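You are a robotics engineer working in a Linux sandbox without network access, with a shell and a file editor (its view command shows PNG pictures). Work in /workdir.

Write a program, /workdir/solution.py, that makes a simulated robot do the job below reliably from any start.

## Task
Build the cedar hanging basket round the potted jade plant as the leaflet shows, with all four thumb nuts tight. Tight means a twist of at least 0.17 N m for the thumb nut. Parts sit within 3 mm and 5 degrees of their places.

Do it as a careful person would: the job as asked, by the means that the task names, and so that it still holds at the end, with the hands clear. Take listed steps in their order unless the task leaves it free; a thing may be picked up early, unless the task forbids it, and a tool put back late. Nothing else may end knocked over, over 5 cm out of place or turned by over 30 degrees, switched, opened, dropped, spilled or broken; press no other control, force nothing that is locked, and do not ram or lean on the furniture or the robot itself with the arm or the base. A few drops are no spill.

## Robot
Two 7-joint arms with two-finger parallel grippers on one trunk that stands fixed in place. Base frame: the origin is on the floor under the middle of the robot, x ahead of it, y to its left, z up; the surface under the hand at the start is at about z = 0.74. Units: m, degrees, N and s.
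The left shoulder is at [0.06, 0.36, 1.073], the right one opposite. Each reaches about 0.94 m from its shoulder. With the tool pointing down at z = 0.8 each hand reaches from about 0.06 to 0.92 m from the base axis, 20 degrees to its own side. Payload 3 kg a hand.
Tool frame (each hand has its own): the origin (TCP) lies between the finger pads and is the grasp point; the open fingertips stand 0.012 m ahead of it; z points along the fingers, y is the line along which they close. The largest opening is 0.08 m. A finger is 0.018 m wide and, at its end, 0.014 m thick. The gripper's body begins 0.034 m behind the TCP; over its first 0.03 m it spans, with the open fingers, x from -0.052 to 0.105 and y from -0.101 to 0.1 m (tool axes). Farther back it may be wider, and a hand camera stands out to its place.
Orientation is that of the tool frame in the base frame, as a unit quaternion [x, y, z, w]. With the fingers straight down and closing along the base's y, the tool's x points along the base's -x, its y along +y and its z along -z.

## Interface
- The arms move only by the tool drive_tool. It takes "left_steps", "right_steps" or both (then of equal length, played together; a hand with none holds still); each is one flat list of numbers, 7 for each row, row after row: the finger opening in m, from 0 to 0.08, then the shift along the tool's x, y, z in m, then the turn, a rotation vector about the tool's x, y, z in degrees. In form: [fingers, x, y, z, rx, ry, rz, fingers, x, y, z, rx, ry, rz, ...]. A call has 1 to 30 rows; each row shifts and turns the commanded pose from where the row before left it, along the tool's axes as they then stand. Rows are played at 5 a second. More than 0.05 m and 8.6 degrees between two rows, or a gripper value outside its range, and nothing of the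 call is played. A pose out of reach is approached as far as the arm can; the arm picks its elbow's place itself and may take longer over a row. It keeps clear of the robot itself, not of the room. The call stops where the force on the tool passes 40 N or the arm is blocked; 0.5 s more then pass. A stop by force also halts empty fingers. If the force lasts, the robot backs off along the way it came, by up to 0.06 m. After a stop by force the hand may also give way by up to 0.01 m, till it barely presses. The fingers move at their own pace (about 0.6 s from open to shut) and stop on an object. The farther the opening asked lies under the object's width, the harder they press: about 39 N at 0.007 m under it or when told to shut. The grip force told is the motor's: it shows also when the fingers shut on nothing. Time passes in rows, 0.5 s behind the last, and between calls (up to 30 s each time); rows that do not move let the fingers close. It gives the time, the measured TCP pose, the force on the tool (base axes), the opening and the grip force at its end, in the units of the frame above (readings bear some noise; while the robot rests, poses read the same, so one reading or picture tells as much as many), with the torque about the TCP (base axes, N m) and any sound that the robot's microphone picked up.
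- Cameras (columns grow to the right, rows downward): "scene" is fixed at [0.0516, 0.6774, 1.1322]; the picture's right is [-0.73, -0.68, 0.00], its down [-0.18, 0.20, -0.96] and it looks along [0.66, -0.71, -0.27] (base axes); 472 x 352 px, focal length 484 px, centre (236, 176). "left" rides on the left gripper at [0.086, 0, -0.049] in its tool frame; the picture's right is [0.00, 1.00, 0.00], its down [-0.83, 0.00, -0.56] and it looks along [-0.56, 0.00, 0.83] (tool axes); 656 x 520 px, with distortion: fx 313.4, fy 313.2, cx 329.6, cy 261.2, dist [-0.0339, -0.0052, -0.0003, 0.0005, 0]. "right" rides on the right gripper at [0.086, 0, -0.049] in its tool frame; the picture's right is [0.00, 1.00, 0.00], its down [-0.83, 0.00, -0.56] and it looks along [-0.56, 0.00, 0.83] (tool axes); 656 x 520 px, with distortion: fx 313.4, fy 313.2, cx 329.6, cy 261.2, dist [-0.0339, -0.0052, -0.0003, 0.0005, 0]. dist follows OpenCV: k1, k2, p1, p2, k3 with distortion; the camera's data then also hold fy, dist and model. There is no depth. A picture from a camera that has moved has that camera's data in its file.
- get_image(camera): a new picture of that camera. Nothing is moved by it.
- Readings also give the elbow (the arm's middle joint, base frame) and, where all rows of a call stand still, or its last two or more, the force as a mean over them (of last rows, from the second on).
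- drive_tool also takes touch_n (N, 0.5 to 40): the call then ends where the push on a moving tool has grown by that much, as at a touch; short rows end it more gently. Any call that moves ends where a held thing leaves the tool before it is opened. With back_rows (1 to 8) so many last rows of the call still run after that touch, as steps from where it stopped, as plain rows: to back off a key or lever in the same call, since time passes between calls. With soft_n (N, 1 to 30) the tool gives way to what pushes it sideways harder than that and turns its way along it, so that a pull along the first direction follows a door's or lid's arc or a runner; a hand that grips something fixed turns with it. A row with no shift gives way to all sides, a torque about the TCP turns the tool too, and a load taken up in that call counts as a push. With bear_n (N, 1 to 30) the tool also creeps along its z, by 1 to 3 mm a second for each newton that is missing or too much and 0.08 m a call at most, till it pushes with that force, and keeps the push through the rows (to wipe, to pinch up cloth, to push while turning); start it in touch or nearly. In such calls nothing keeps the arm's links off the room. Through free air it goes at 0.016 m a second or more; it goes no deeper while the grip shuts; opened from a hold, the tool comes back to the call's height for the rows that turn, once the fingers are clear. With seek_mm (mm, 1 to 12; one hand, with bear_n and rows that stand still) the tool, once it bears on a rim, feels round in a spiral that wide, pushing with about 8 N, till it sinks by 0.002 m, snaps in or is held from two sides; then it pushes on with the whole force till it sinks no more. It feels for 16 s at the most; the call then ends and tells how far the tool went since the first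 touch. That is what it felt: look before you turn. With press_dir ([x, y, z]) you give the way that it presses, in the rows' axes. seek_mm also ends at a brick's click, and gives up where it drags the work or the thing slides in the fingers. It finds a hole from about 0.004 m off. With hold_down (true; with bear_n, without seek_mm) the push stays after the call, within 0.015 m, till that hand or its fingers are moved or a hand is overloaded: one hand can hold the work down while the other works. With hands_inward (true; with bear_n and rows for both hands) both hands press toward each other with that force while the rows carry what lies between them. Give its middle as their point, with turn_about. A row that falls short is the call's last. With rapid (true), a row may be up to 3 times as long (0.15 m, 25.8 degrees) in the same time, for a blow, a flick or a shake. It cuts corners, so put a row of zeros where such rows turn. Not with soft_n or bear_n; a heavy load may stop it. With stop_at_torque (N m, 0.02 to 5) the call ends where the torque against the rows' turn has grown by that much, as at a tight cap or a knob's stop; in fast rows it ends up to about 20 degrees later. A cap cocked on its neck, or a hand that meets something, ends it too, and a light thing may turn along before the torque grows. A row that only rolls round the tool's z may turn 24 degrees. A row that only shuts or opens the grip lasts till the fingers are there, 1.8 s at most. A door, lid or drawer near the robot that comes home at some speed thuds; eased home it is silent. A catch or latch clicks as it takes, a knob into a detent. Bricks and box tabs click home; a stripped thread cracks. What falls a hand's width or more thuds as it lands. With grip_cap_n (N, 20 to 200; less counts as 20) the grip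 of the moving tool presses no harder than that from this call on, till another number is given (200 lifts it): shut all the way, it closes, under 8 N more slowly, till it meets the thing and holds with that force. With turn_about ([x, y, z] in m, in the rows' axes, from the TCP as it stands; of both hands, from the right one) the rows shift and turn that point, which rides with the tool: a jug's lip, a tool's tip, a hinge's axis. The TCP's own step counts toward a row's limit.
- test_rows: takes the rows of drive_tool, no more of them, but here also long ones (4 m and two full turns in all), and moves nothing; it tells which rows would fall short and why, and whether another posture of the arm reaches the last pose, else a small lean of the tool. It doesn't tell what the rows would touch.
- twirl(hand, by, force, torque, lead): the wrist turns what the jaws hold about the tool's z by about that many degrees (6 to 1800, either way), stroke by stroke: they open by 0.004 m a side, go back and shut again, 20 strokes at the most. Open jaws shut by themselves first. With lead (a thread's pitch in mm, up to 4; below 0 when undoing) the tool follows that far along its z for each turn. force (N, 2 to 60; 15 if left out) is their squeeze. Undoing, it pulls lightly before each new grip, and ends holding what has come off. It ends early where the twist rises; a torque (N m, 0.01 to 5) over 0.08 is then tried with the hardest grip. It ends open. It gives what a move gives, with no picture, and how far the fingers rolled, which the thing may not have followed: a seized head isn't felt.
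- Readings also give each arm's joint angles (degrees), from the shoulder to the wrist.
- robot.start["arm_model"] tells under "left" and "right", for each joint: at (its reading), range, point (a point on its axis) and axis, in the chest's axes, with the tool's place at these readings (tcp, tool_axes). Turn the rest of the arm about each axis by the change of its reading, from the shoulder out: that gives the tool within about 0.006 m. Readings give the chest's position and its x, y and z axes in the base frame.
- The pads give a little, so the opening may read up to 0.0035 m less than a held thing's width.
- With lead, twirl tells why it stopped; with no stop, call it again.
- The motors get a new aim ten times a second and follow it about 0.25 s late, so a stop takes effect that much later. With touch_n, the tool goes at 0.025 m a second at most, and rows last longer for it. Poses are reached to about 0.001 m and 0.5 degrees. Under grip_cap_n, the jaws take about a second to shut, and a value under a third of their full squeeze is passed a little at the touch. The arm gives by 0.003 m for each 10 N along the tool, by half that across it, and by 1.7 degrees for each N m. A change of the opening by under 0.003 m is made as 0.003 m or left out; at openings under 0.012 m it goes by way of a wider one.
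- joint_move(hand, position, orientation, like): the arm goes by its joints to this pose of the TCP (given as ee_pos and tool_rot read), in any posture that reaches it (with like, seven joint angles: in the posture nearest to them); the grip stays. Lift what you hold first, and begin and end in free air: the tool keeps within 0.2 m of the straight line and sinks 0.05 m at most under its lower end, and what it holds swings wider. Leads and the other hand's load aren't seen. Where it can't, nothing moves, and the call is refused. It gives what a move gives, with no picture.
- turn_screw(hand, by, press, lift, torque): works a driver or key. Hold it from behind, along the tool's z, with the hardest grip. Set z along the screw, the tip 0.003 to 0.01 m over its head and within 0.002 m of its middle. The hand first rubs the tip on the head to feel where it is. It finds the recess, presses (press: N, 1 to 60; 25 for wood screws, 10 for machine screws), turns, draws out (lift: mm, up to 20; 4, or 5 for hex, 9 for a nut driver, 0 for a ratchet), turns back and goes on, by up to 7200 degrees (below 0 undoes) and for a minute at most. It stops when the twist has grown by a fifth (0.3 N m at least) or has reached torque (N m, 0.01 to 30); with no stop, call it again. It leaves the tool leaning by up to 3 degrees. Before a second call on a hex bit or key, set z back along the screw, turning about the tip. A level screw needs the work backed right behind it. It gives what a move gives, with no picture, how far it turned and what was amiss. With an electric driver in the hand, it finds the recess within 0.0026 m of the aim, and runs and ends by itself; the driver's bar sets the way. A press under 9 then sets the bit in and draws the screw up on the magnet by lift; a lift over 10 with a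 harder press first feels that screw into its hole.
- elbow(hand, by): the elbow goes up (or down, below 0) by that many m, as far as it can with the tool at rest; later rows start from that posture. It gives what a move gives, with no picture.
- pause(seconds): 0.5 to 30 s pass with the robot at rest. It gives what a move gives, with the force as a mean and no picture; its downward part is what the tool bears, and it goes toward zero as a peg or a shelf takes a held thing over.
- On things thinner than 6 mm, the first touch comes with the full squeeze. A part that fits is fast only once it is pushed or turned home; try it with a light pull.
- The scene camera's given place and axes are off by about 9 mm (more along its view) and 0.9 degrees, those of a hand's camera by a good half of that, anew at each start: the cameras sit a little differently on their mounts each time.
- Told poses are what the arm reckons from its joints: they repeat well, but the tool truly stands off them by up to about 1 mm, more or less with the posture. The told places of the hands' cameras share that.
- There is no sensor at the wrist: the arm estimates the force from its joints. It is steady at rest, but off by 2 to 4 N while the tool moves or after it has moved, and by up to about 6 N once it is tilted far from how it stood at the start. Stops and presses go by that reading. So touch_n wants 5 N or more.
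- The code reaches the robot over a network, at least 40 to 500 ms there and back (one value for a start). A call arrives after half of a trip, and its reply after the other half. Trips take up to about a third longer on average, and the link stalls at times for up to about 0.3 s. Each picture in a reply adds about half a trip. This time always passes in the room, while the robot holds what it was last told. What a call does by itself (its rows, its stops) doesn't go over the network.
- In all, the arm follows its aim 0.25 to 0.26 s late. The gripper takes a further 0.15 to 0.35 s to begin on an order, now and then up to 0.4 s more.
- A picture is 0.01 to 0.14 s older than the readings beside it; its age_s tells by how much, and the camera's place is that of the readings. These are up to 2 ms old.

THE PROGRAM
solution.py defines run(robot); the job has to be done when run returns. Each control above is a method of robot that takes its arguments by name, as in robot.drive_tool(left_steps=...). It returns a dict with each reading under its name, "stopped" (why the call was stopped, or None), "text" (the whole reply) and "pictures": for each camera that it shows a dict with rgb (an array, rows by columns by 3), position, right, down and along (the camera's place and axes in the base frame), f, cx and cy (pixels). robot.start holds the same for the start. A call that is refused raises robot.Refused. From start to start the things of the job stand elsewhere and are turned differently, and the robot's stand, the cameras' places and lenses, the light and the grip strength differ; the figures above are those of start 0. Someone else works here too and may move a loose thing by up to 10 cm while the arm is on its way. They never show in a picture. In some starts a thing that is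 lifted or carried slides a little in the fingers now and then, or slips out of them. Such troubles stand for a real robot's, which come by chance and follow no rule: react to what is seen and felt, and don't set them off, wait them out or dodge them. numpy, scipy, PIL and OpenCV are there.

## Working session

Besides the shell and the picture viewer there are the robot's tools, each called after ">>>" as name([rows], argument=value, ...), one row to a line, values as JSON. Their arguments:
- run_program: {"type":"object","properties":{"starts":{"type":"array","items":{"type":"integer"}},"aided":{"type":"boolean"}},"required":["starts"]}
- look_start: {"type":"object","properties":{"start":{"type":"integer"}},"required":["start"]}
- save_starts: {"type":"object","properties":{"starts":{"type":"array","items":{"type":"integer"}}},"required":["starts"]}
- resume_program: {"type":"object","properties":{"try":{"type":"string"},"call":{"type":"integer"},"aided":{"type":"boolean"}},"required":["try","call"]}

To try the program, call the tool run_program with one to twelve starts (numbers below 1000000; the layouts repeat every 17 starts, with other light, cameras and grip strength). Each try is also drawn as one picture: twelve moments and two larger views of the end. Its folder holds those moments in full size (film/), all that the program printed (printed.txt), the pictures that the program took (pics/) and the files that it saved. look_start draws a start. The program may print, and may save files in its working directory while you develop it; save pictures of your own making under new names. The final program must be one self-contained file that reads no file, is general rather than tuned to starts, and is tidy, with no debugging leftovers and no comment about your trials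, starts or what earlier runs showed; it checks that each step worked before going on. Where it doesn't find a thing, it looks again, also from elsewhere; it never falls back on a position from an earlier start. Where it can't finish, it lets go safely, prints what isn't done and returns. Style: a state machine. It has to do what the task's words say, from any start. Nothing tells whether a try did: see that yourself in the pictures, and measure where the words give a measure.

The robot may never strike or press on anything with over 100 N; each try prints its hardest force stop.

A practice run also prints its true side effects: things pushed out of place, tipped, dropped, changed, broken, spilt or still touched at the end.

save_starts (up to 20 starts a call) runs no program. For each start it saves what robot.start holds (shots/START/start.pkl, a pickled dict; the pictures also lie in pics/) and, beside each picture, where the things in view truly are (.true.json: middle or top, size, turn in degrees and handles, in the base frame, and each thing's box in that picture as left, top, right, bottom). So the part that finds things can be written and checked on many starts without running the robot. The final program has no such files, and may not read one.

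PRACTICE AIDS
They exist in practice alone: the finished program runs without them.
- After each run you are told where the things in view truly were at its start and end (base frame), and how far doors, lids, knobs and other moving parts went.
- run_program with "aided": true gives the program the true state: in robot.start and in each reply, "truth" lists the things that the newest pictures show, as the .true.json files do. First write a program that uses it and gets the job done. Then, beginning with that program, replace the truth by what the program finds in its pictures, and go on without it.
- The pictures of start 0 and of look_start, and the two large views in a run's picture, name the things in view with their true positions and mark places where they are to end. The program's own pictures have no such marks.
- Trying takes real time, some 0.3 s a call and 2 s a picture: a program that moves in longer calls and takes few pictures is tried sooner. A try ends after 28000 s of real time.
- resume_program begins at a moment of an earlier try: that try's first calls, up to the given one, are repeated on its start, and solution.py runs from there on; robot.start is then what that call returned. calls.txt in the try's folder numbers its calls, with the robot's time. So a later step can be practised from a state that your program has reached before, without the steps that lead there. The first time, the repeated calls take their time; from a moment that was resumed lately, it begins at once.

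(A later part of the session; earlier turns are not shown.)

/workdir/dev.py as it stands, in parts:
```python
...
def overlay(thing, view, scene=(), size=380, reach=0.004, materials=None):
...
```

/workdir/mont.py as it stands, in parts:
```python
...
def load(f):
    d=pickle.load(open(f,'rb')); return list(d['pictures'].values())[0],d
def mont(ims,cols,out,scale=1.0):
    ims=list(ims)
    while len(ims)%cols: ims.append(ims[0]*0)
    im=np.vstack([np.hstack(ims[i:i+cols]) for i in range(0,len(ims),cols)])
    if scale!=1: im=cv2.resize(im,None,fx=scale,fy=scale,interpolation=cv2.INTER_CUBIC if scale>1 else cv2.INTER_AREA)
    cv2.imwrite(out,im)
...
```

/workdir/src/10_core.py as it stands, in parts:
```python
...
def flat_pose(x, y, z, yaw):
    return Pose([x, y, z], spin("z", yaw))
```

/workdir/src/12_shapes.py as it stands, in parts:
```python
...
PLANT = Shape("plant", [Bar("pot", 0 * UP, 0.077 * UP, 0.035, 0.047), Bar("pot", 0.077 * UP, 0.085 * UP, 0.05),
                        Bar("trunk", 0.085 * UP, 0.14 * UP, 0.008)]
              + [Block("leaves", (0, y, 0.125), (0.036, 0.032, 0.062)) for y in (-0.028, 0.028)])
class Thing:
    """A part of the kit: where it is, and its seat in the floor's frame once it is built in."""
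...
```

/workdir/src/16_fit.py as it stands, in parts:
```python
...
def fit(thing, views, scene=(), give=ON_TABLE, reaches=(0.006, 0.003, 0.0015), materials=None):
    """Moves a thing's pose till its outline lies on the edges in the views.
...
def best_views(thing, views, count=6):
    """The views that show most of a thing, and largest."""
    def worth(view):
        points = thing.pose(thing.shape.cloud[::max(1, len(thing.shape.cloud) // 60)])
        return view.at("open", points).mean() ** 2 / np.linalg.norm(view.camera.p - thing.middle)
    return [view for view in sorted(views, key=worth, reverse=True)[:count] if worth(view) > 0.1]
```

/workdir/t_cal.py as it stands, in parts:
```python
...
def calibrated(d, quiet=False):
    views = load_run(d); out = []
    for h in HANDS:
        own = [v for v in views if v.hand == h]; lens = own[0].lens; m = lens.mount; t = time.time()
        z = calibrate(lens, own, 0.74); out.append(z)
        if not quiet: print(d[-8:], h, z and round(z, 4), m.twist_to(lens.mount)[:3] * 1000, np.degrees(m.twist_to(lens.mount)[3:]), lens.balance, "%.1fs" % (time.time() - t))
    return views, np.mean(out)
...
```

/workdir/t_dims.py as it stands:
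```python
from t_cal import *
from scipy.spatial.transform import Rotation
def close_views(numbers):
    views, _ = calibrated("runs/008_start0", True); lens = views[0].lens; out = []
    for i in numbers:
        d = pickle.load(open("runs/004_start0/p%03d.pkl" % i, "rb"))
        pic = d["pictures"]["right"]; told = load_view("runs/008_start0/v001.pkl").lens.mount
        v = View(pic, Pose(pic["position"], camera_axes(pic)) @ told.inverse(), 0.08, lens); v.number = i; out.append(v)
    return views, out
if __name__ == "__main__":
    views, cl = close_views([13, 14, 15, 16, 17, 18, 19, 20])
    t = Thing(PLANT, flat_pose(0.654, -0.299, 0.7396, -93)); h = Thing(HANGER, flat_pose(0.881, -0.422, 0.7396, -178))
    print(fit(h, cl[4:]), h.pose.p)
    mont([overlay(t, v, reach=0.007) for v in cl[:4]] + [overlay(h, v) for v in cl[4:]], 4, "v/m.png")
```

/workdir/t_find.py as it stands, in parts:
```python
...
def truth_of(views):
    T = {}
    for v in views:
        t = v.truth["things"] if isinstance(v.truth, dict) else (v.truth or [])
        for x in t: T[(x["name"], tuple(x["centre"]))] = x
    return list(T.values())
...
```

```bash
cd /workdir && cat src/18_find.py src/20_arm.py
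```

```text
# ---------------------------------------------------------------- finding things in a set of views

CELL = 0.0025
GRID = np.stack(np.meshgrid(np.arange(0.24, 1.06, CELL), np.arange(-0.72, 0.56, CELL), indexing="ij"), -1)


def stencil(shape, yaw, heights, growth=0.0):
    """A grid mask of what a shape fills between two heights, round its origin."""
    half = int((np.abs(shape.cloud[:, :2]).max() * 1.5 + growth) / CELL) + 2
    mask = np.zeros((2 * half + 1,) * 2, np.uint8)
    for part in shape.solids:
        points = part.surface() @ spin("z", yaw).T
        points = points[(points[:, 2] >= heights[0]) & (points[:, 2] <= heights[1])]
        if len(points):
            cv2.fillConvexPoly(mask, cv2.convexHull(np.rint(points[:, 1::-1] / CELL + half).astype(np.int32)), 1)
    return grown(mask, growth)


def grown(mask, by):
    size = 2 * int(round(abs(by) / CELL)) + 1
    operation = cv2.dilate if by > 0 else cv2.erode
    return operation(mask.astype(np.uint8), cv2.getStructuringElement(cv2.MORPH_ELLIPSE, (size, size))) > 0


def footprint(things, growth):
    mask = np.zeros(GRID.shape[:2], np.uint8)
    for thing in things:
        cells = np.rint((thing.cloud[:, :2] - GRID[0, 0]) / CELL).astype(np.int32)
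        cv2.fillConvexPoly(mask, cv2.convexHull(cells[:, ::-1].copy()), 1)
    return grown(mask, growth)


class Finder:
    """Lays the views over each other on level planes, and finds the things where they agree."""

    def __init__(self, views, level):
        self.views, self.level = views, level

    def counts(self, height, *names):
        """For each cell of a plane, how many views show each of these materials there."""
        points = np.dstack([GRID[::2, ::2], np.full(GRID[::2, ::2].shape[:2], self.level + height)])
        fine = np.indices(GRID.shape[:2], np.float32)[::-1] / 2
        sums = np.zeros((len(names),) + GRID.shape[:2], np.float32)
        for view in self.views:
            near = np.linalg.norm(points - view.camera.p, axis=2, keepdims=True) < 0.62
            coarse = np.dstack([view.project(points), near]).astype(np.float32)
            pixels = cv2.remap(coarse, *fine, cv2.INTER_LINEAR, borderMode=cv2.BORDER_REPLICATE)
            shown = view.sample("open", pixels) * pixels[..., 2]
            sums += [shown * view.sample(name, pixels) for name in names]
        return sums

    def evidence(self, height, name):
        """Near one where views see the material and none sees the table."""
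        hits, misses = self.counts(height, name, "table")
        return hits / (hits + 3 * misses + 0.7)

    def candidates(self, layers, shape, yaws, least, apart, count):
        """Level poses at which the shape's slices, each given as (map, heights), fit best."""
        best, best_yaw = np.full(GRID.shape[:2], -1.0, np.float32), np.zeros(GRID.shape[:2])
        for yaw in yaws:
            score = 0
            for values, heights in layers:
                inside = stencil(shape, yaw, heights)
                border = grown(inside, 0.0075) & ~grown(inside, 0.0025)
                kernel = inside / inside.sum() - 0.6 * border / border.sum()
                score = score + cv2.filter2D(values, -1, kernel.astype(np.float32)) / len(layers)
            best_yaw[score > best] = yaw
            best = np.maximum(best, score)
        poses = []
        while len(poses) < count and best.max() > least:
            cell = np.unravel_index(best.argmax(), best.shape)
            poses.append(flat_pose(*GRID[cell], self.level - shape.low[2], best_yaw[cell]))
            best[np.linalg.norm(GRID - GRID[cell], axis=2) < apart] = -1
        return poses

    def tried(self, shape, pose, scene, give=ON_TABLE):
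        """A thing fitted from this pose on, and how well it fits."""
        thing = Thing(shape, pose)
        share, count = fit(thing, best_views(thing, self.views), scene, give, (0.008, 0.004, 0.002))
        return (share if count > 20 else 0.0), thing

    def best(self, shape, poses, scene, least):
        share, thing = max([self.tried(shape, pose, scene) for pose in poses] + [(0.0, None)], key=lambda pair: pair[0])
        return thing if share > least else None

    def floor(self, scene):
        layers = [(self.evidence(RAIL_TOP - 0.002, "wood"), (0.02, RAIL_TOP)), (self.evidence(0.008, "wood"), (0, 0.02))]
        poses = self.candidates(layers, FLOOR, np.arange(0, 180, 4.0), 0.15, 0.04, 3)
        return self.best(FLOOR, [pose @ flat_pose(0, 0, 0, yaw) for pose in poses for yaw in (0, 90)], scene, 0.5)

    def plant(self, scene):
        layers = [(self.evidence(z, "green"), (z - 0.012, z + 0.012)) for z in (0.025, 0.055)]
        plant = self.best(PLANT, self.candidates(layers, PLANT, [0.0], 0.15, 0.04, 4), scene, 0.5)
        if plant:
            offsets = GRID - plant.pose.p[:2]
            weight = sum(self.evidence(z, "green") ** 4 for z in (0.115, 0.13, 0.145))
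            weight *= np.linalg.norm(offsets, axis=2) < 0.06
            spread = (weight * (offsets[..., 0] + 1j * offsets[..., 1]) ** 2).sum()
            plant.pose = Pose(plant.pose.p, spin("z", np.degrees(np.angle(spread)) / 2 - 90))
        return plant

    def hanger(self, scene):
        layers = []
        for z in (0.002, 0.025, 0.05):
            hits, seen = self.counts(z, "wire", "open")
            layers.append((hits / (seen + 1.5), (z - 0.006, z + 0.006)))
        hanger = self.best(HANGER, self.candidates(layers, HANGER, np.arange(0, 90, 2.0), 0.01, 0.02, 5), scene, 0.45)
        if hanger:
            turned = [hanger.pose @ flat_pose(0, 0, 0, yaw) for yaw in (0, 90)]
            loop = np.array([part.a for part in HANGER.solids if part.material == "loop"])
            hanger.pose = max(turned, key=lambda pose: sum(view.at("wire", pose(loop)).sum() for view in self.views))
        return hanger

    def several(self, shape, layers, yaws, scene, wanted):
        found = []
        for pose in self.candidates(layers, shape, yaws, 0.2, 0.012, 8 * wanted):
            taken = footprint(scene + found, -0.003)
            if len(found) < wanted and (taken & footprint([Thing(shape, pose)], 0)).sum() < 30 * shape.radius / 0.1:
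                thing = self.best(shape, [pose], scene + found, 0.55)
                found += [thing] if thing else []
        return found

    def slats(self, scene, wanted):
        wood = self.evidence(SLAT_SIDE - 0.001, "wood") * ~footprint([t for t in scene if t.shape is FLOOR], 0.004)
        return self.several(SLAT, [(wood, (-1, 1))], np.arange(0, 180, 2.0), scene, wanted)

    def nuts(self, scene, wanted):
        return self.several(NUT, [(self.evidence(0.012, "brass"), (-1, 1))], [0.0], scene, wanted)

    def free_table(self, things):
        """Where the table is bare or bears only things of the job."""
        table, seen = self.counts(0.0, "table", "open")
        free = (table > 0.25 * seen + 0.3) | footprint(things, 0.008)
        return ~grown(grown(~free, -0.015), 0.015)

    def foliage(self, things):
        """Where other plants spread their leaves."""
        mask = np.zeros(GRID.shape[:2], bool)
        for z in (0.1, 0.15, 0.2, 0.25):
            green, seen = self.counts(z, "green", "open")
            mask |= (green > 0.75 * seen) & (seen > 2.5)
        return mask & ~footprint([thing for thing in things if thing.shape is PLANT], 0.04)


# ---------------------------------------------------------------- arms

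class Trouble(Exception):
    """A step did not work; the state machine looks again and retries."""


class Chain:
    """Reach and wrist range of one arm, from the model that the robot tells."""

    def __init__(self, model, chest):
        points = chest(np.array(model["point"], float))
        axes = unit(np.array(model["axis"], float)) @ chest.R.T
        tool = chest @ Pose(model["tcp"], np.array(model["tool_axes"], float).T)
        self.shoulder = points[1]
        self.upper = np.linalg.norm(points[3] - points[1])
        self.fore = np.linalg.norm(points[5] - points[3])
        wrist = tool.inverse()(points[5])
        self.length, self.crank = -wrist[2], np.linalg.norm(wrist[:2])
        self.sense = np.sign(axes[6] @ tool.R[:, 2])
        self.zero = model["at"][6] + self.sense * bearing(wrist)
        self.limits = np.array(model["range"][6], float)

    def posture(self, pose):
        """Spare reach, the last joint's angle, and the places of wrist and elbow for a tool pose."""
        z = pose.R[:, 2]
        flange = pose.p - self.length * z
        out = flange - self.shoulder
        wrist = flange - self.crank * unit(out - (out @ z) * z)
        line = wrist - self.shoulder
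        span = np.linalg.norm(line)
        along = min((span ** 2 + self.upper ** 2 - self.fore ** 2) / (2 * span), self.upper)
        line = line / span
        elbow = self.shoulder + along * line + np.sqrt(self.upper ** 2 - along ** 2) * unit(UP - line[2] * line)
        middle = self.limits.mean()
        angle = middle + wrap(self.zero - self.sense * bearing(pose.inverse()(wrist)) - middle)
        spare = min(self.upper + self.fore - span, span - 0.2)
        return spare, angle, wrist, elbow

    def reaches(self, pose, spare=0.012, play=10.0):
        reach, angle = self.posture(pose)[:2]
        return reach >= spare and self.limits[0] + play <= angle <= self.limits[1] - play

    def path(self, a, b, step=0.04, turn=8.0):
        """Poses on the straight way from a to b, turning the way round that the wrist allows."""
        swing = b.R @ a.R.T
        yaw = np.degrees(np.arctan2(swing[1, 0] - swing[0, 1], swing[0, 0] + swing[1, 1]))
        wanted = (wrap(bearing(b.p - self.shoulder) - bearing(a.p - self.shoulder))
                  - self.sense * (self.posture(b)[1] - self.posture(a)[1]))
        if a.gap(b)[1] > 20:
            yaw = wanted + wrap(yaw - wanted)
        lean = rotvec(spin("z", -yaw) @ swing)
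        angle = np.hypot(yaw, np.degrees(np.linalg.norm(lean)))
        n = int(max(1, np.ceil(np.linalg.norm(b.p - a.p) / step), np.ceil(angle / turn)))
        return [Pose(a.p + (b.p - a.p) * t, spin("z", yaw * t) @ rotation(lean * t) @ a.R)
                for t in np.arange(1, n + 1) / n]


class Arm:
    """One arm: its readings, its commanded pose, its gripper and its camera."""

    def __init__(self, robot, name):
        self.robot, self.name = robot, name
        self.side = 1.0 if name == "left" else -1.0
        start = robot.start
        chest = Pose(start["chest position"], np.array(start["chest axes"], float).T)
        self.chain = Chain(start["arm_model"][name], chest)
        self.read(start)
        self.aim = self.pose
        self.opening = min(self.width, OPEN)
        self.lens = Lens(start["pictures"][name], self.pose)
        self.load = None

    def read(self, reply):
        own = self.name + "_"
        self.pose = Pose(reply[own + "ee_pos"], Rotation.from_quat(reply[own + "tool_rot"]).as_matrix())
        self.force = np.array(reply[own + "contact_force"], float)
        self.torque = np.array(reply[own + "torque"], float)
        self.width = reply[own + "grip_width"]
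        self.squeeze = reply[own + "gripper_force"]
        self.joints = np.array(reply[own + "joint angles"], float)
        self.stopped = reply["stopped"]
        self.text = reply["text"]

    def play(self, poses, **options):
        """Drives through poses, one a row. Returns False if the robot stopped on the way."""
        for first in range(0, len(poses), 30):
            rows, last = [], self.aim
            for pose in poses[first:first + 30]:
                step = last.inverse() @ pose
                rows += [self.opening, *step.p, *np.degrees(rotvec(step.R))]
                last = pose
            self.read(self.robot.drive_tool(**{self.name + "_steps": [float(v) for v in rows]}, **options))
            self.aim = last
            if self.stopped:
                self.aim = self.pose
                return False
        return True

    def move(self, *goals, step=0.04, turn=8.0, rest=0, **options):
        """Moves straight from goal to goal, then stands still for `rest` rows."""
        poses, last = [], self.aim
        for goal in goals:
            poses += self.chain.path(last, goal, step, turn)
            last = goal
        return self.play(poses + [last] * rest, **options)

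    def jaws(self, opening, rest=2, **options):
        self.opening = opening
        return self.play([self.aim] * rest, **options)

    def look(self):
        picture = self.robot.get_image(camera=self.name)["pictures"][self.name]
        return View(picture, self.pose, self.width, self.lens)
```

```bash
cd /workdir && cat src/x_log.py src/x_util.py src/x_exp.py mk.sh dev.py t_cal.py t_find.py
```

```text
import pickle, time, builtins
_LOG = open("log.txt", "w")
_CLOCK = [0.0]
def log(*a):
    _LOG.write("%7.1f " % _CLOCK[0] + " ".join(str(x) for x in a) + "\n"); _LOG.flush()
np.set_printoptions(precision=4, suppress=True, linewidth=200)
_look, _read = Arm.look, Arm.read
_COUNT = [0]
def _look2(self):
    r = self.robot.get_image(camera=self.name)
    v = View(r["pictures"][self.name], self.pose, self.width, self.lens)
    _COUNT[0] += 1; v.number = _COUNT[0]
    pic = dict(r["pictures"][self.name]); pic["rgb"] = cv2.imencode(".png", pic["rgb"])[1]
    l = self.lens
    pickle.dump(dict(hand=self.name, picture=pic, p=self.pose.p, R=self.pose.R, width=self.width, truth=r.get("truth"), clock=_CLOCK[0],
                     lens=(l.mount.p, l.mount.R, l.told_axes, l.balance)), open("v%03d.pkl" % _COUNT[0], "wb"))
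    log("  look", _COUNT[0], self.name)
    return v
def _read2(self, reply):
    _read(self, reply); _CLOCK[0] = reply["clock"]
    _COUNT.append(0)
    extra = {k: v for k, v in reply.items() if not k.startswith(("left", "right", "chest")) and k not in ("stops so far", "text", "pictures", "truth", "clock", "stopped", "arm_model", "scene")}
    log("    .", self.name[0], self.pose.p, "yaw %.1f tilt %.1f" % (wrap(self.pose.yaw + 180), 180 - self.pose.tilt), "F", self.force, "Tz %.2f" % self.torque[2], "w", self.width, self.squeeze,
        "q", np.round(self.joints).astype(int), "STOP " + str(self.stopped) if self.stopped else "", extra or "",
        {k: v for k, v in reply.items() if "short" in k} or "")
Arm.look, Arm.read = _look2, _read2
def things(robot, cam="scene"):
    t = robot.get_image(camera=cam)["truth"]
    return t["things"] if isinstance(t, dict) else t
def show(robot, name, cam="scene"):
    out = [t for t in things(robot, cam) if name in t["name"]]
    for t in out: log("TRUTH", t["name"], t["centre"], t["yaw"], t["tilt"])
    return out
def P(x, y, z, yaw=0, pitch=0): return Pose([x, y, z], tool_axes(yaw, pitch))
def sync(A):
    A.play([A.aim] * 2); A.aim = A.pose
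SURVEY = {"right": [(0.50, -0.32, 1.05, 0, 25), (0.62, -0.42, 1.08, 0, 10), (0.66, -0.52, 1.08, 50, 10), (0.72, -0.25, 1.08, -55, 10),
                    (0.58, -0.08, 1.03, -55, 0), (0.58, -0.08, 1.03, 0, -5), (0.58, -0.04, 1.03, 70, 0), (0.60, -0.04, 1.03, 130, 10),
                    (0.68, -0.04, 1.03, 185, 0), (0.74, -0.32, 1.08, 170, 25)],
          "left": [(0.48, 0.16, 1.05, 0, 25), (0.62, 0.15, 1.06, 0, 10), (0.58, 0.10, 1.03, 55, 0), (0.58, 0.10, 1.03, 0, -5),
                   (0.58, 0.10, 1.03, -70, 0), (0.60, 0.10, 1.03, -130, 10), (0.68, 0.10, 1.03, -185, 0), (0.74, 0.12, 1.08, -180, 25)]}
def run(robot):
    arms = {h: Arm(robot, h) for h in HANDS}
    for h, o in (("right", "left"), ("left", "right")):
        A, O = arms[h], arms[o]
        O.move(Pose(at_height(O.aim.p, 1.12), O.aim.R), Pose([0.36, 0.46 * O.side, 1.15], DOWN))
        A.move(Pose(at_height(A.aim.p, 1.08), A.aim.R))
        for x, y, z, yaw, pitch in SURVEY[h]:
            T = Pose([x, y, z], tool_axes(yaw, pitch))
            A.move(T, rest=3); A.look()
#!/bin/bash
# usage: mk.sh [extra files]   dev build with logging
cd /workdir; cat src/[0-9]*.py src/x_log.py "$@" > solution.py; python3 -m py_compile solution.py
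import sys, glob, pickle, json, os, re
import numpy as np, cv2
exec("".join(open(f).read() for f in sorted(glob.glob("/workdir/src/[0-9]*.py"))))
np.set_printoptions(precision=4, suppress=True, linewidth=200)
from mont import mont
def log(*a): pass
def load_view(f, lenses=None):
    d = pickle.load(open(f, "rb")); pic = dict(d["picture"]); pic["rgb"] = cv2.imdecode(pic["rgb"], 1)
    lens = None if lenses is None else lenses.get(d["hand"])
    if lens is None:
        lens = Lens.__new__(Lens); lens.mount = Pose(d["lens"][0], d["lens"][1]); lens.told_axes = d["lens"][2]; lens.balance = d["lens"][3]
        if lenses is not None: lenses[d["hand"]] = lens
    v = View(pic, Pose(d["p"], d["R"]), d["width"], lens); v.hand = d["hand"]; v.truth = d["truth"]; v.clock = d["clock"]; v.number = int(f[-7:-4])
    return v
def rundir(n, start=None):
    return sorted(glob.glob("/workdir/runs/%03d_start%s" % (n, "*" if start is None else start)))[0]
def load_run(d, numbers=None, share=True):
    lenses = {} if share else None
    fs = sorted(glob.glob(d + "/v[0-9]*.pkl")) if numbers is None else [d + "/v%03d.pkl" % i for i in numbers]
    return [load_view(f, lenses) for f in fs]
def upright(v, label=True):
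    im = v.rgb[::-1, ::-1, ::-1].copy()
    if label: cv2.putText(im, str(v.number), (5, 25), 0, 0.8, (0, 255, 255), 2)
    return im
def overlay(thing, view, scene=(), size=380, reach=0.004, materials=None):
    e = Edges(thing, view, scene, reach, materials)
    px = view.project(thing.cloud); lo, hi = px.min(0), px.max(0); c = (lo + hi) / 2; h = min((hi - lo).max() / 2 + 8, 330); k = size / (2 * h)
    M = np.array([[-k, 0, size / 2 + k * c[0]], [0, -k, size / 2 + k * c[1]]])
    im = cv2.warpAffine(view.rgb[..., ::-1].copy(), M, (size, size), flags=cv2.INTER_CUBIC)
    for p, n, s in zip(e.pixels, e.normals, e.shift):
        a = M @ np.r_[p, 1]
        if np.isfinite(s):
            b = M @ np.r_[p + n * s, 1]; cv2.line(im, tuple((a * 16).astype(int)), tuple((b * 16).astype(int)), (0, 255, 255), 1, cv2.LINE_AA, 4)
        cv2.circle(im, tuple((a * 16).astype(int)), 16, (255, 255, 0) if np.isfinite(s) else (0, 0, 255), -1, cv2.LINE_AA, 4)
    cv2.putText(im, str(view.number), (5, 20), 0, 0.6, (0, 255, 255), 1)
    return im
if __name__ == "__main__":
    d, cols, scale = sys.argv[1:4]
    d = d if "/" in d else glob.glob("/workdir/runs/%s*" % d)[0]
    mont([upright(v) for v in load_run(d, [int(i) for i in sys.argv[4:]])], int(cols), "/workdir/v/m.png", float(scale))
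from dev import *
import time
def calibrated(d, quiet=False):
    views = load_run(d); out = []
    for h in HANDS:
        own = [v for v in views if v.hand == h]; lens = own[0].lens; m = lens.mount; t = time.time()
        z = calibrate(lens, own, 0.74); out.append(z)
        if not quiet: print(d[-8:], h, z and round(z, 4), m.twist_to(lens.mount)[:3] * 1000, np.degrees(m.twist_to(lens.mount)[3:]), lens.balance, "%.1fs" % (time.time() - t))
    return views, np.mean(out)
if __name__ == "__main__":
    for d in sorted(glob.glob("runs/%s_*" % sys.argv[1])): calibrated(d)
from t_cal import *
NAMES = {"basket floor": FLOOR, "cedar slat": SLAT, "potted jade plant": PLANT, "basket hanger": HANGER, "thumb nut": NUT}
def truth_of(views):
    T = {}
    for v in views:
        t = v.truth["things"] if isinstance(v.truth, dict) else (v.truth or [])
        for x in t: T[(x["name"], tuple(x["centre"]))] = x
    return list(T.values())
def report(things, T):
    out = []
    for name, shape in NAMES.items():
        errs = []
        for x in [x for x in T if x["name"] == name]:
            own = [t for t in things if t.shape is shape]
            if not own: errs.append((999, 999)); continue
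            t = min(own, key=lambda t: np.linalg.norm(t.pose.p[:2] - x["centre"][:2]))
            errs.append((1000 * np.linalg.norm(t.pose.p[:2] - x["centre"][:2]), 0 if shape is NUT else abs(wrap(t.pose.yaw - x["yaw"], 180))))
        out.append("%s %d/%d %.1f %.1f" % (shape.name, sum(t.shape is shape for t in things), len(errs), *np.max(errs + [(0, 0)], 0)))
    return " | ".join(out)
def draw(things, free, leaves):
    im = np.full(GRID.shape[:2] + (3,), 200, np.uint8); im[~free] = (60, 60, 60); im[leaves] = (0, 160, 0)
    for t in things:
        c = np.rint((t.cloud[:, :2] - GRID[0, 0]) / CELL).astype(int); c = c[(c >= 0).all(1) & (c < GRID.shape[:2]).all(1)]
        im[c[:, 0], c[:, 1]] = {"slat": (40, 80, 200), "floor": (0, 40, 120), "nut": (0, 200, 255), "plant": (0, 100, 0), "hanger": (0, 0, 0)}[t.shape.name]
    return im[::-1, ::-1].copy()
if __name__ == "__main__":
    ims = []
    for d in sorted(sum([glob.glob("runs/%s*" % a) for a in sys.argv[1:]], [])):
        views, level = calibrated(d, True); t0 = time.time()
        F = Finder(views, level); things = []; shares = []
        old = F.tried
        def tried(*a, **k):
            r = old(*a, **k); shares.append("%s%.2f" % (a[0].name[0], r[0])); return r
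        F.tried = tried
        for f in (F.floor, F.plant, F.hanger):
            t = f(things); things += [t] if t else []
        things += F.slats(things, 6); things += F.nuts(things, 4)
        T = truth_of(views) or json.load(open("shots/0/pics/000_right.true.json"))["things"]
        print(d[-7:], "%.4f" % level, report(things, T), "%.0fs" % (time.time() - t0))
        if os.environ.get("V"): print("    ", " ".join(shares))
        free, leaves = F.free_table(things), F.foliage(things)
        pickle.dump(dict(things=[(t.shape.name, t.pose.p, t.pose.R) for t in things], free=free, leaves=leaves, level=level), open(d + "/world.pkl", "wb"))
        im = draw(things, free, leaves); cv2.putText(im, d.split("start")[1], (5, 320), 0, 0.8, (0, 0, 255), 2); ims.append(im)
    mont(ims, min(3, len(ims)), "v/m.png", 1.0 if len(ims) < 10 else 0.8)
```

```bash
cd /workdir && python3 t_cal.py 014 && V=1 python3 t_find.py 014
```

```text
_start35 left 0.7391 [-6.4077  3.0103  9.0627] [ 0.2274 -0.2202 -0.29  ] [0.9556 1.     1.0153] 1.1s
_start35 right 0.7399 [-9.2943  4.9859 10.6075] [-0.0152 -0.1329 -0.1235] [1.0072 1.     1.0204] 0.9s
_start36 left 0.741 [ 4.1277  1.2353 -6.7817] [-0.0289  0.323   0.3185] [1.0991 1.     0.9456] 1.2s
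_start36 right 0.7402 [-7.1835 -4.1829  6.166 ] [-0.1086  0.0742  0.0831] [1.048  1.     0.9697] 1.1s
_start37 left 0.7392 [-3.9788  1.592   2.7244] [0.1445 0.069  0.2302] [0.9528 1.     1.0431] 1.1s
_start37 right 0.7406 [ 5.9209 -0.6106 -5.2663] [-0.1681  0.1675 -0.1546] [0.9762 1.     1.0385] 1.0s
_start38 left 0.7408 [4.7464 0.4532 3.7735] [-0.1173 -0.3203 -0.5813] [0.9727 1.     1.0594] 1.0s
_start38 right 0.7391 [ 1.6504 -0.1932  2.6492] [-0.1123 -0.4235 -0.0306] [1.0168 1.     1.0229] 1.0s
_start39 left 0.7394 [ 12.0308  -0.4164 -12.6714] [ 0.5922 -0.0262 -0.1049] [0.9371 1.     1.0692] 1.2s
_start39 right 0.7389 [-4.2059  0.7535  4.5976] [ 0.5202 -0.4191 -0.0788] [0.9085 1.     1.0949] 1.1s
_start40 left 0.7401 [3.5366 4.9433 2.7319] [ 0.254  -0.6998 -0.5699] [1.0081 1.     0.9922] 0.9s
_start40 right 0.7404 [-9.9316  1.7362 19.3162] [0.3595 0.1282 0.2125] [1.0064 1.     0.9929] 1.0s
_start41 left 0.7401 [ 6.43   -3.228  -6.4788] [-0.2353  0.4504  0.6794] [0.9397 1.     1.0826] 1.5s
_start41 right 0.7404 [-7.749   2.6464 10.0362] [ 0.1118 -0.0513  0.0898] [0.9627 1.     1.0876] 1.0s
_start42 left 0.7404 [ 3.7419 -2.278   1.4167] [-0.291   0.0654 -0.2801] [0.9909 1.     1.0426] 0.8s
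_start42 right 0.7403 [-0.7294  2.686   3.7576] [0.1532 0.2172 0.3259] [0.9923 1.     1.0479] 0.9s
_start49 left 0.739 [ 3.3794  0.5414 -9.636 ] [-0.1904  0.073   0.3875] [0.9783 1.     1.0549] 0.9s
_start49 right 0.7389 [ 1.785  -1.0185 -1.9698] [0.1229 0.3092 0.283 ] [0.995  1.     1.0203] 1.0s
start35 0.7395 floor 1/1 0.6 0.2 | slat 6/6 0.6 0.5 | plant 0/1 999.0 999.0 | hanger 1/1 1.2 0.0 | nut 4/4 1.0 0.0 6s
     f0.75 f0.29 f0.16 f0.08 f0.35 f0.05 p0.38 p0.03 p0.02 p0.05 h0.86 h0.07 h0.08 h0.09 h0.09 s0.90 s0.92 s0.89 s0.96 s0.92 s1.00 n0.90 n0.89 n0.90 n0.76
start36 0.7406 floor 1/1 1.3 0.1 | slat 6/6 0.7 0.5 | plant 0/1 999.0 999.0 | hanger 1/1 1.6 0.4 | nut 4/4 1.5 0.0 5s
     f0.73 f0.23 f0.18 f0.08 f0.37 f0.06 p0.48 p0.10 p0.05 p0.04 h0.87 h0.32 h0.09 h0.10 h0.08 s0.83 s0.87 s0.79 s0.83 s0.90 s0.90 n0.85 n0.86 n0.91 n0.89
start37 0.7399 floor 1/1 1.0 0.2 | slat 6/6 0.8 0.5 | plant 0/1 999.0 999.0 | hanger 1/1 0.7 0.5 | nut 4/4 1.1 0.0 6s
     f0.70 f0.23 f0.16 f0.06 f0.30 f0.05 p0.39 p0.06 p0.05 p0.04 h0.81 h0.11 h0.21 h0.13 h0.16 s0.75 s0.88 s0.87 s0.91 s0.68 s0.71 n0.88 n0.86 n0.93 n0.89
start38 0.7399 floor 1/1 0.4 0.3 | slat 6/6 1.2 0.5 | plant 0/1 999.0 999.0 | hanger 1/1 1.0 0.1 | nut 4/4 1.0 0.0 6s
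     f0.81 f0.30 f0.33 f0.08 f0.35 f0.06 p0.46 p0.06 p0.04 p0.05 h0.84 h0.10 h0.25 h0.11 h0.11 s0.86 s0.88 s0.90 s0.75 s0.95 s0.98 n0.89 n0.89 n0.87 n0.89
start39 0.7391 floor 1/1 0.6 0.3 | slat 6/6 1.3 0.6 | plant 0/1 999.0 999.0 | hanger 1/1 0.1 0.1 | nut 4/4 0.6 0.0 6s
     f0.73 f0.23 f0.32 f0.06 f0.32 f0.05 p0.38 p0.10 p0.06 p0.06 h0.79 h0.19 h0.12 h0.15 h0.09 s0.99 s0.93 s0.93 s0.84 s0.86 s0.93 n0.79 n0.83 n0.87 n0.83
start40 0.7403 floor 1/1 0.7 0.3 | slat 6/6 1.3 0.5 | plant 1/1 1.0 3.6 | hanger 1/1 0.3 0.0 | nut 4/4 0.7 0.0 6s
     f0.78 f0.26 f0.34 f0.06 f0.16 f0.06 p0.58 p0.08 p0.08 p0.03 h0.86 h0.10 h0.20 h0.17 h0.10 s0.95 s0.98 s0.90 s0.79 s0.94 s0.99 n0.88 n0.89 n0.93 n0.95
start41 0.7403 floor 1/1 0.4 0.1 | slat 6/6 0.9 0.5 | plant 0/1 999.0 999.0 | hanger 1/1 1.6 0.5 | nut 4/4 1.5 0.0 6s
     f0.74 f0.25 f0.29 f0.05 f0.04 f0.06 p0.29 p0.02 p0.03 p0.04 h0.84 h0.22 h0.12 h0.15 h0.18 s0.85 s0.92 s0.79 s0.89 s0.88 s0.91 n0.84 n0.78 n0.83 n0.87
start42 0.7403 floor 1/1 0.3 0.2 | slat 6/6 0.9 0.4 | plant 0/1 999.0 999.0 | hanger 1/1 0.3 0.1 | nut 4/4 1.1 0.0 6s
     f0.75 f0.29 f0.25 f0.07 f0.29 f0.06 p0.37 p0.05 p0.14 p0.07 h0.82 h0.24 h0.23 h0.18 h0.19 s0.98 s0.93 s0.99 s0.88 s0.98 s0.98 n0.87 n0.84 n0.85 n0.86
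start49 0.7390 floor 1/1 0.6 0.0 | slat 6/6 0.7 0.3 | plant 0/1 999.0 999.0 | hanger 1/1 1.1 0.1 | nut 4/4 1.7 0.0 6s
     f0.78 f0.29 f0.37 f0.07 f0.33 f0.07 p0.31 p0.19 p0.15 p0.06 h0.86 h0.21 h0.21 h0.22 h0.27 s0.90 s0.87 s0.84 s0.95 s0.80 s0.95 n0.89 n0.89 n0.89 n0.84
```

View /workdir/start0/pics/000_scene.png

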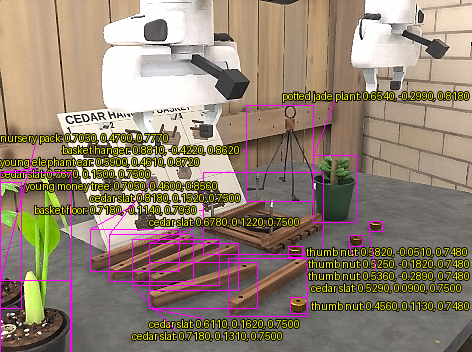

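View /workdir/v/m.png

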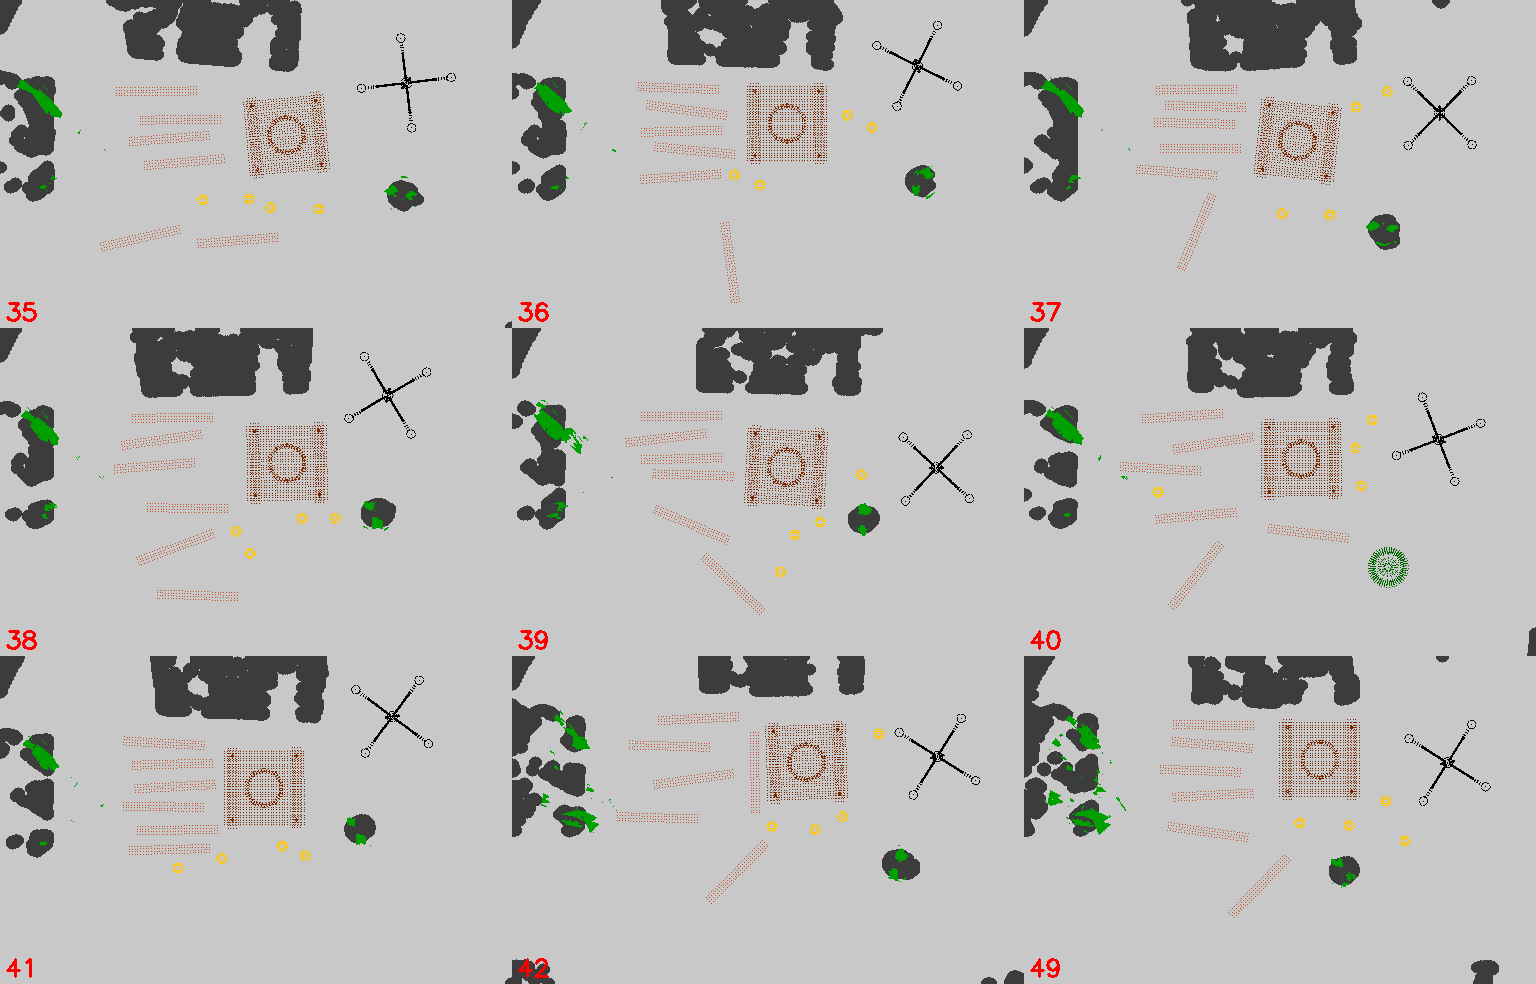

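```bash
cd /workdir && cat t_dims3.py mont.py; python3 - <<'E'
import json,glob
for s in range(17):
    T={}
    for f in glob.glob(f'shots/{s}/pics/*.true.json'):
        t=json.load(open(f)); t=t['things'] if isinstance(t,dict) else t
        for x in t: T[(x['name'],tuple(x['centre']))]=x
    T=list(T.values())
    def g(n): return ' '.join('(%.2f,%.2f,%d)'%(x['centre'][0],x['centre'][1],x['yaw']) for x in sorted(T,key=lambda x:x['centre'][0]) if x['name']==n)
    print(s,'F',g('basket floor'),'P',g('potted jade plant'),'H',g('basket hanger'))
    print('   S',g('cedar slat')); print('   N',g('thumb nut'))
E
```

```text
from t_dims import *
def tune(make, p, pose, views, scene=(), mats=None, steps=(0.0005, 0.00025)):
    p = dict(p); t = Thing(make(**p), pose); fit(t, views, scene)
    def cost(p):
        t.shape = make(**p); s = np.concatenate([(lambda e: e.shift / np.maximum(0.8, 0.0008 * e.scale))(Edges(t, v, scene, 0.003, mats)) for v in views])
        s = s[np.isfinite(s)]; return np.mean(s ** 2 / (1 + s ** 2))
    for st in steps:
        best = cost(p)
        for k in p:
            for d in (st, -st):
                for _ in range(6):
                    q = dict(p); q[k] += d; c = cost(q)
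                    if c >= best: break
                    best, p = c, q
        t.shape = make(**p); sh = fit(t, views, scene, reaches=(0.002, 0.0015))
    print({k: round(v * 1000, 2) for k, v in p.items()}, "cost %.3f" % best, sh, t.pose.p); return t
views, cl = close_views(range(1, 21)); C = lambda *n: [cl[i - 1] for i in n]
def pot(r0, r1, r2, z1, z2):
    return Shape("plant", [Bar("pot", 0 * UP, z1 * UP, r0, r1), Bar("pot", z1 * UP, z2 * UP, r2), Bar("trunk", z2 * UP, 0.14 * UP, 0.008)] + [Block("leaves", (0, y, 0.122), (0.04, 0.036, 0.064)) for y in (-0.028, 0.028)])
p = tune(pot, dict(r0=.035, r1=.047, r2=.05, z1=.077, z2=.085), flat_pose(0.654, -0.299, 0.7396, -93), C(13, 14, 15, 16) + views[:4])
import cv2,numpy as np,pickle,sys
def load(f):
    d=pickle.load(open(f,'rb')); return list(d['pictures'].values())[0],d
def mont(ims,cols,out,scale=1.0):
    ims=list(ims)
    while len(ims)%cols: ims.append(ims[0]*0)
    im=np.vstack([np.hstack(ims[i:i+cols]) for i in range(0,len(ims),cols)])
    if scale!=1: im=cv2.resize(im,None,fx=scale,fy=scale,interpolation=cv2.INTER_CUBIC if scale>1 else cv2.INTER_AREA)
    cv2.imwrite(out,im)
if __name__=='__main__':
    d,out,cols,scale=sys.argv[1:5]
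    ims=[]
    for i in sys.argv[5:]:
        im=load(f'{d}/p{int(i):03d}.pkl')[0]['rgb'][::-1,::-1,::-1].copy()
        cv2.putText(im,i,(5,25),0,0.8,(0,255,255),2); ims.append(im)
    mont(ims,int(cols),out,float(scale))
0 F (0.72,-0.11,3) P (0.65,-0.30,-93) H (0.88,-0.42,-178)
   S (0.53,0.09,-86) (0.61,0.16,-102) (0.68,0.12,-91) (0.72,0.13,-89) (0.77,0.15,-83) (0.82,0.15,-89)
   N (0.46,0.11,46) (0.53,-0.18,112) (0.54,-0.29,25) (0.58,-0.05,-173)
1 F (0.72,-0.16,-85) P (0.57,-0.44,-15) H (0.85,-0.46,-38)
   S (0.46,-0.04,95) (0.46,0.21,103) (0.65,0.10,95) (0.71,0.14,-86) (0.76,0.11,91) (0.83,0.17,-89)
   N (0.54,-0.24,29) (0.54,-0.12,115) (0.56,0.05,-101) (0.56,-0.06,5)
2 F (0.75,-0.13,-90) P (0.61,-0.46,-125) H (0.89,-0.46,18)
   S (0.40,0.01,8) (0.62,0.14,-86) (0.68,0.10,-95) (0.73,0.14,-88) (0.78,0.12,-97) (0.84,0.14,-92)
   N (0.60,-0.06,-79) (0.62,0.00,-3) (0.74,-0.34,-21) (0.77,-0.28,43)
3 F (0.71,-0.12,-96) P (0.48,-0.34,-8) H (0.78,-0.48,-179)
   S (0.48,0.13,157) (0.63,0.18,-94) (0.69,0.12,-90) (0.75,0.13,-91) (0.79,0.10,89) (0.83,0.13,-89)
   N (0.52,-0.20,18) (0.52,-0.09,22) (0.79,-0.27,-96) (0.83,-0.35,143)
4 F (0.72,-0.16,-89) P (0.60,-0.38,115) H (0.89,-0.41,166)
   S (0.39,0.07,-92) (0.51,0.12,110) (0.61,0.09,89) (0.71,0.17,-85) (0.78,0.15,-82) (0.83,0.13,-89)
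   N (0.49,-0.07,133) (0.55,-0.03,-62) (0.58,-0.28,96) (0.58,-0.20,-65)
5 F (0.71,-0.13,-93) P (0.58,-0.32,-100) H (0.71,-0.50,-88)
   S (0.42,0.01,47) (0.57,0.11,-113) (0.69,0.11,-92) (0.73,0.14,-88) (0.78,0.17,-83) (0.84,0.14,-89)
   N (0.45,-0.11,-143) (0.54,-0.15,-171) (0.57,-0.21,18) (0.69,-0.32,-162)
6 F (0.73,-0.13,-90) P (0.46,-0.35,-180) H (0.78,-0.48,66)
   S (0.44,0.13,143) (0.55,-0.15,83) (0.59,0.13,-85) (0.71,0.22,87) (0.77,0.09,-81) (0.84,0.16,-86)
   N (0.65,0.22,88) (0.66,-0.28,-113) (0.76,-0.27,161) (0.83,-0.31,-52)
7 F (0.73,-0.10,-90) P (0.63,-0.34,115) H (0.91,-0.42,98)
   S (0.57,0.14,-88) (0.62,0.12,-89) (0.68,0.15,-91) (0.73,0.12,-87) (0.79,0.13,-88) (0.84,0.15,-93)
   N (0.53,0.11,-163) (0.55,0.00,-102) (0.56,-0.20,-88) (0.58,-0.15,51)
8 F (0.79,-0.18,-88) P (0.54,-0.40,-114) H (0.81,-0.51,103)
   S (0.52,-0.00,-45) (0.66,0.20,-92) (0.75,0.10,-82) (0.77,-0.05,-180) (0.83,0.17,88) (0.90,0.09,-87)
   N (0.62,-0.20,60) (0.63,-0.09,-107) (0.66,-0.27,-59) (0.86,-0.36,56)
9 F (0.75,-0.10,91) P (0.52,-0.29,86) H (0.86,-0.44,63)
   S (0.46,0.07,-6) (0.56,0.24,78) (0.67,0.13,-96) (0.73,0.17,-95) (0.78,0.15,-96) (0.84,0.14,-83)
   N (0.52,-0.16,-15) (0.56,-0.04,171) (0.61,-0.10,-91) (0.66,-0.31,68)
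10 F (0.70,-0.11,168) P (0.51,-0.37,46) H (0.88,-0.43,-89)
   S (0.45,0.06,114) (0.55,0.20,91) (0.67,0.14,-93) (0.73,0.15,-93) (0.78,0.12,-90) (0.83,0.15,-86)
   N (0.49,-0.07,84) (0.61,0.13,134) (0.66,-0.29,-41) (0.75,-0.30,-12)
11 F (0.76,-0.10,-86) P (0.57,-0.30,-99) H (0.80,-0.46,-79)
   S (0.46,-0.01,143) (0.60,0.04,-84) (0.67,0.19,81) (0.73,0.14,-88) (0.79,0.12,-93) (0.84,0.18,-90)
   N (0.48,-0.12,147) (0.55,0.16,52) (0.57,-0.13,-169) (0.60,-0.40,-161)
12 F (0.75,-0.13,-90) P (0.54,-0.24,-34) H (0.75,-0.42,9)
   S (0.46,0.18,-62) (0.59,0.18,-89) (0.59,0.02,-2) (0.73,0.15,-81) (0.79,0.13,-89) (0.85,0.17,-84)
   N (0.43,-0.30,157) (0.60,-0.05,-22) (0.68,0.20,10) (0.80,-0.28,29)
13 F (0.72,-0.10,88) P (0.49,-0.40,-113) H (0.75,-0.45,90)
   S (0.46,0.16,-138) (0.62,0.17,-94) (0.68,0.21,-100) (0.74,0.16,-90) (0.79,0.13,-87) (0.84,0.12,-90)
   N (0.45,-0.02,-161) (0.51,-0.16,-90) (0.57,-0.10,52) (0.65,-0.24,134)
14 F (0.74,-0.09,-88) P (0.49,-0.20,76) H (0.77,-0.38,-128)
   S (0.42,0.22,-137) (0.60,0.00,91) (0.68,0.16,-88) (0.73,0.22,-89) (0.78,0.14,-95) (0.85,0.14,-87)
   N (0.45,0.00,167) (0.46,0.06,-80) (0.50,-0.00,31) (0.54,-0.06,-152)
15 F (0.80,-0.18,-90) P (0.52,-0.24,-47) H (0.79,-0.50,103)
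   S (0.48,-0.03,136) (0.62,0.10,-98) (0.71,0.09,-87) (0.77,0.12,-92) (0.84,0.09,-95) (0.89,0.09,-91)
   N (0.60,-0.39,103) (0.64,-0.25,-3) (0.64,-0.13,27) (0.70,-0.34,121)
16 F (0.76,-0.07,-87) P (0.46,-0.14,-51) H (0.78,-0.34,-176)
   S (0.47,0.24,38) (0.62,0.20,-85) (0.68,0.21,-96) (0.73,0.18,-88) (0.77,0.29,92) (0.84,0.19,-82)
   N (0.52,-0.03,-17) (0.54,-0.25,-113) (0.60,-0.03,135) (0.62,0.03,-106)
```

```bash
cd /workdir && cat > t_pot.py <<'E'
from t_find import *
ims=[]
for s in (35,41,49):
    views, level = calibrated("runs/014_start%d"%s, True)
    x=[x for x in truth_of(views) if x["name"]=="potted jade plant"][0]
    if s==35: print(x)
    t=Thing(PLANT, flat_pose(*x["centre"][:2], level, x["yaw"]))
    bv=best_views(t,views); print(fit(t,bv))
    ims+=[overlay(t,v) for v in bv[:4]]
mont(ims,4,"v/m.png")
E
python3 t_pot.py
```

```text
{'name': 'potted jade plant', 'centre': [0.572, -0.443, 0.818], 'size': [0.1, 0.1, 0.156], 'yaw': -15.0, 'tilt': 0, 'foot_top_z': [0.74, 0.896]}
(np.float64(0.39316239316239315), 351)
(np.float64(0.31362467866323906), 389)
(np.float64(0.3271276595744681), 376)
```

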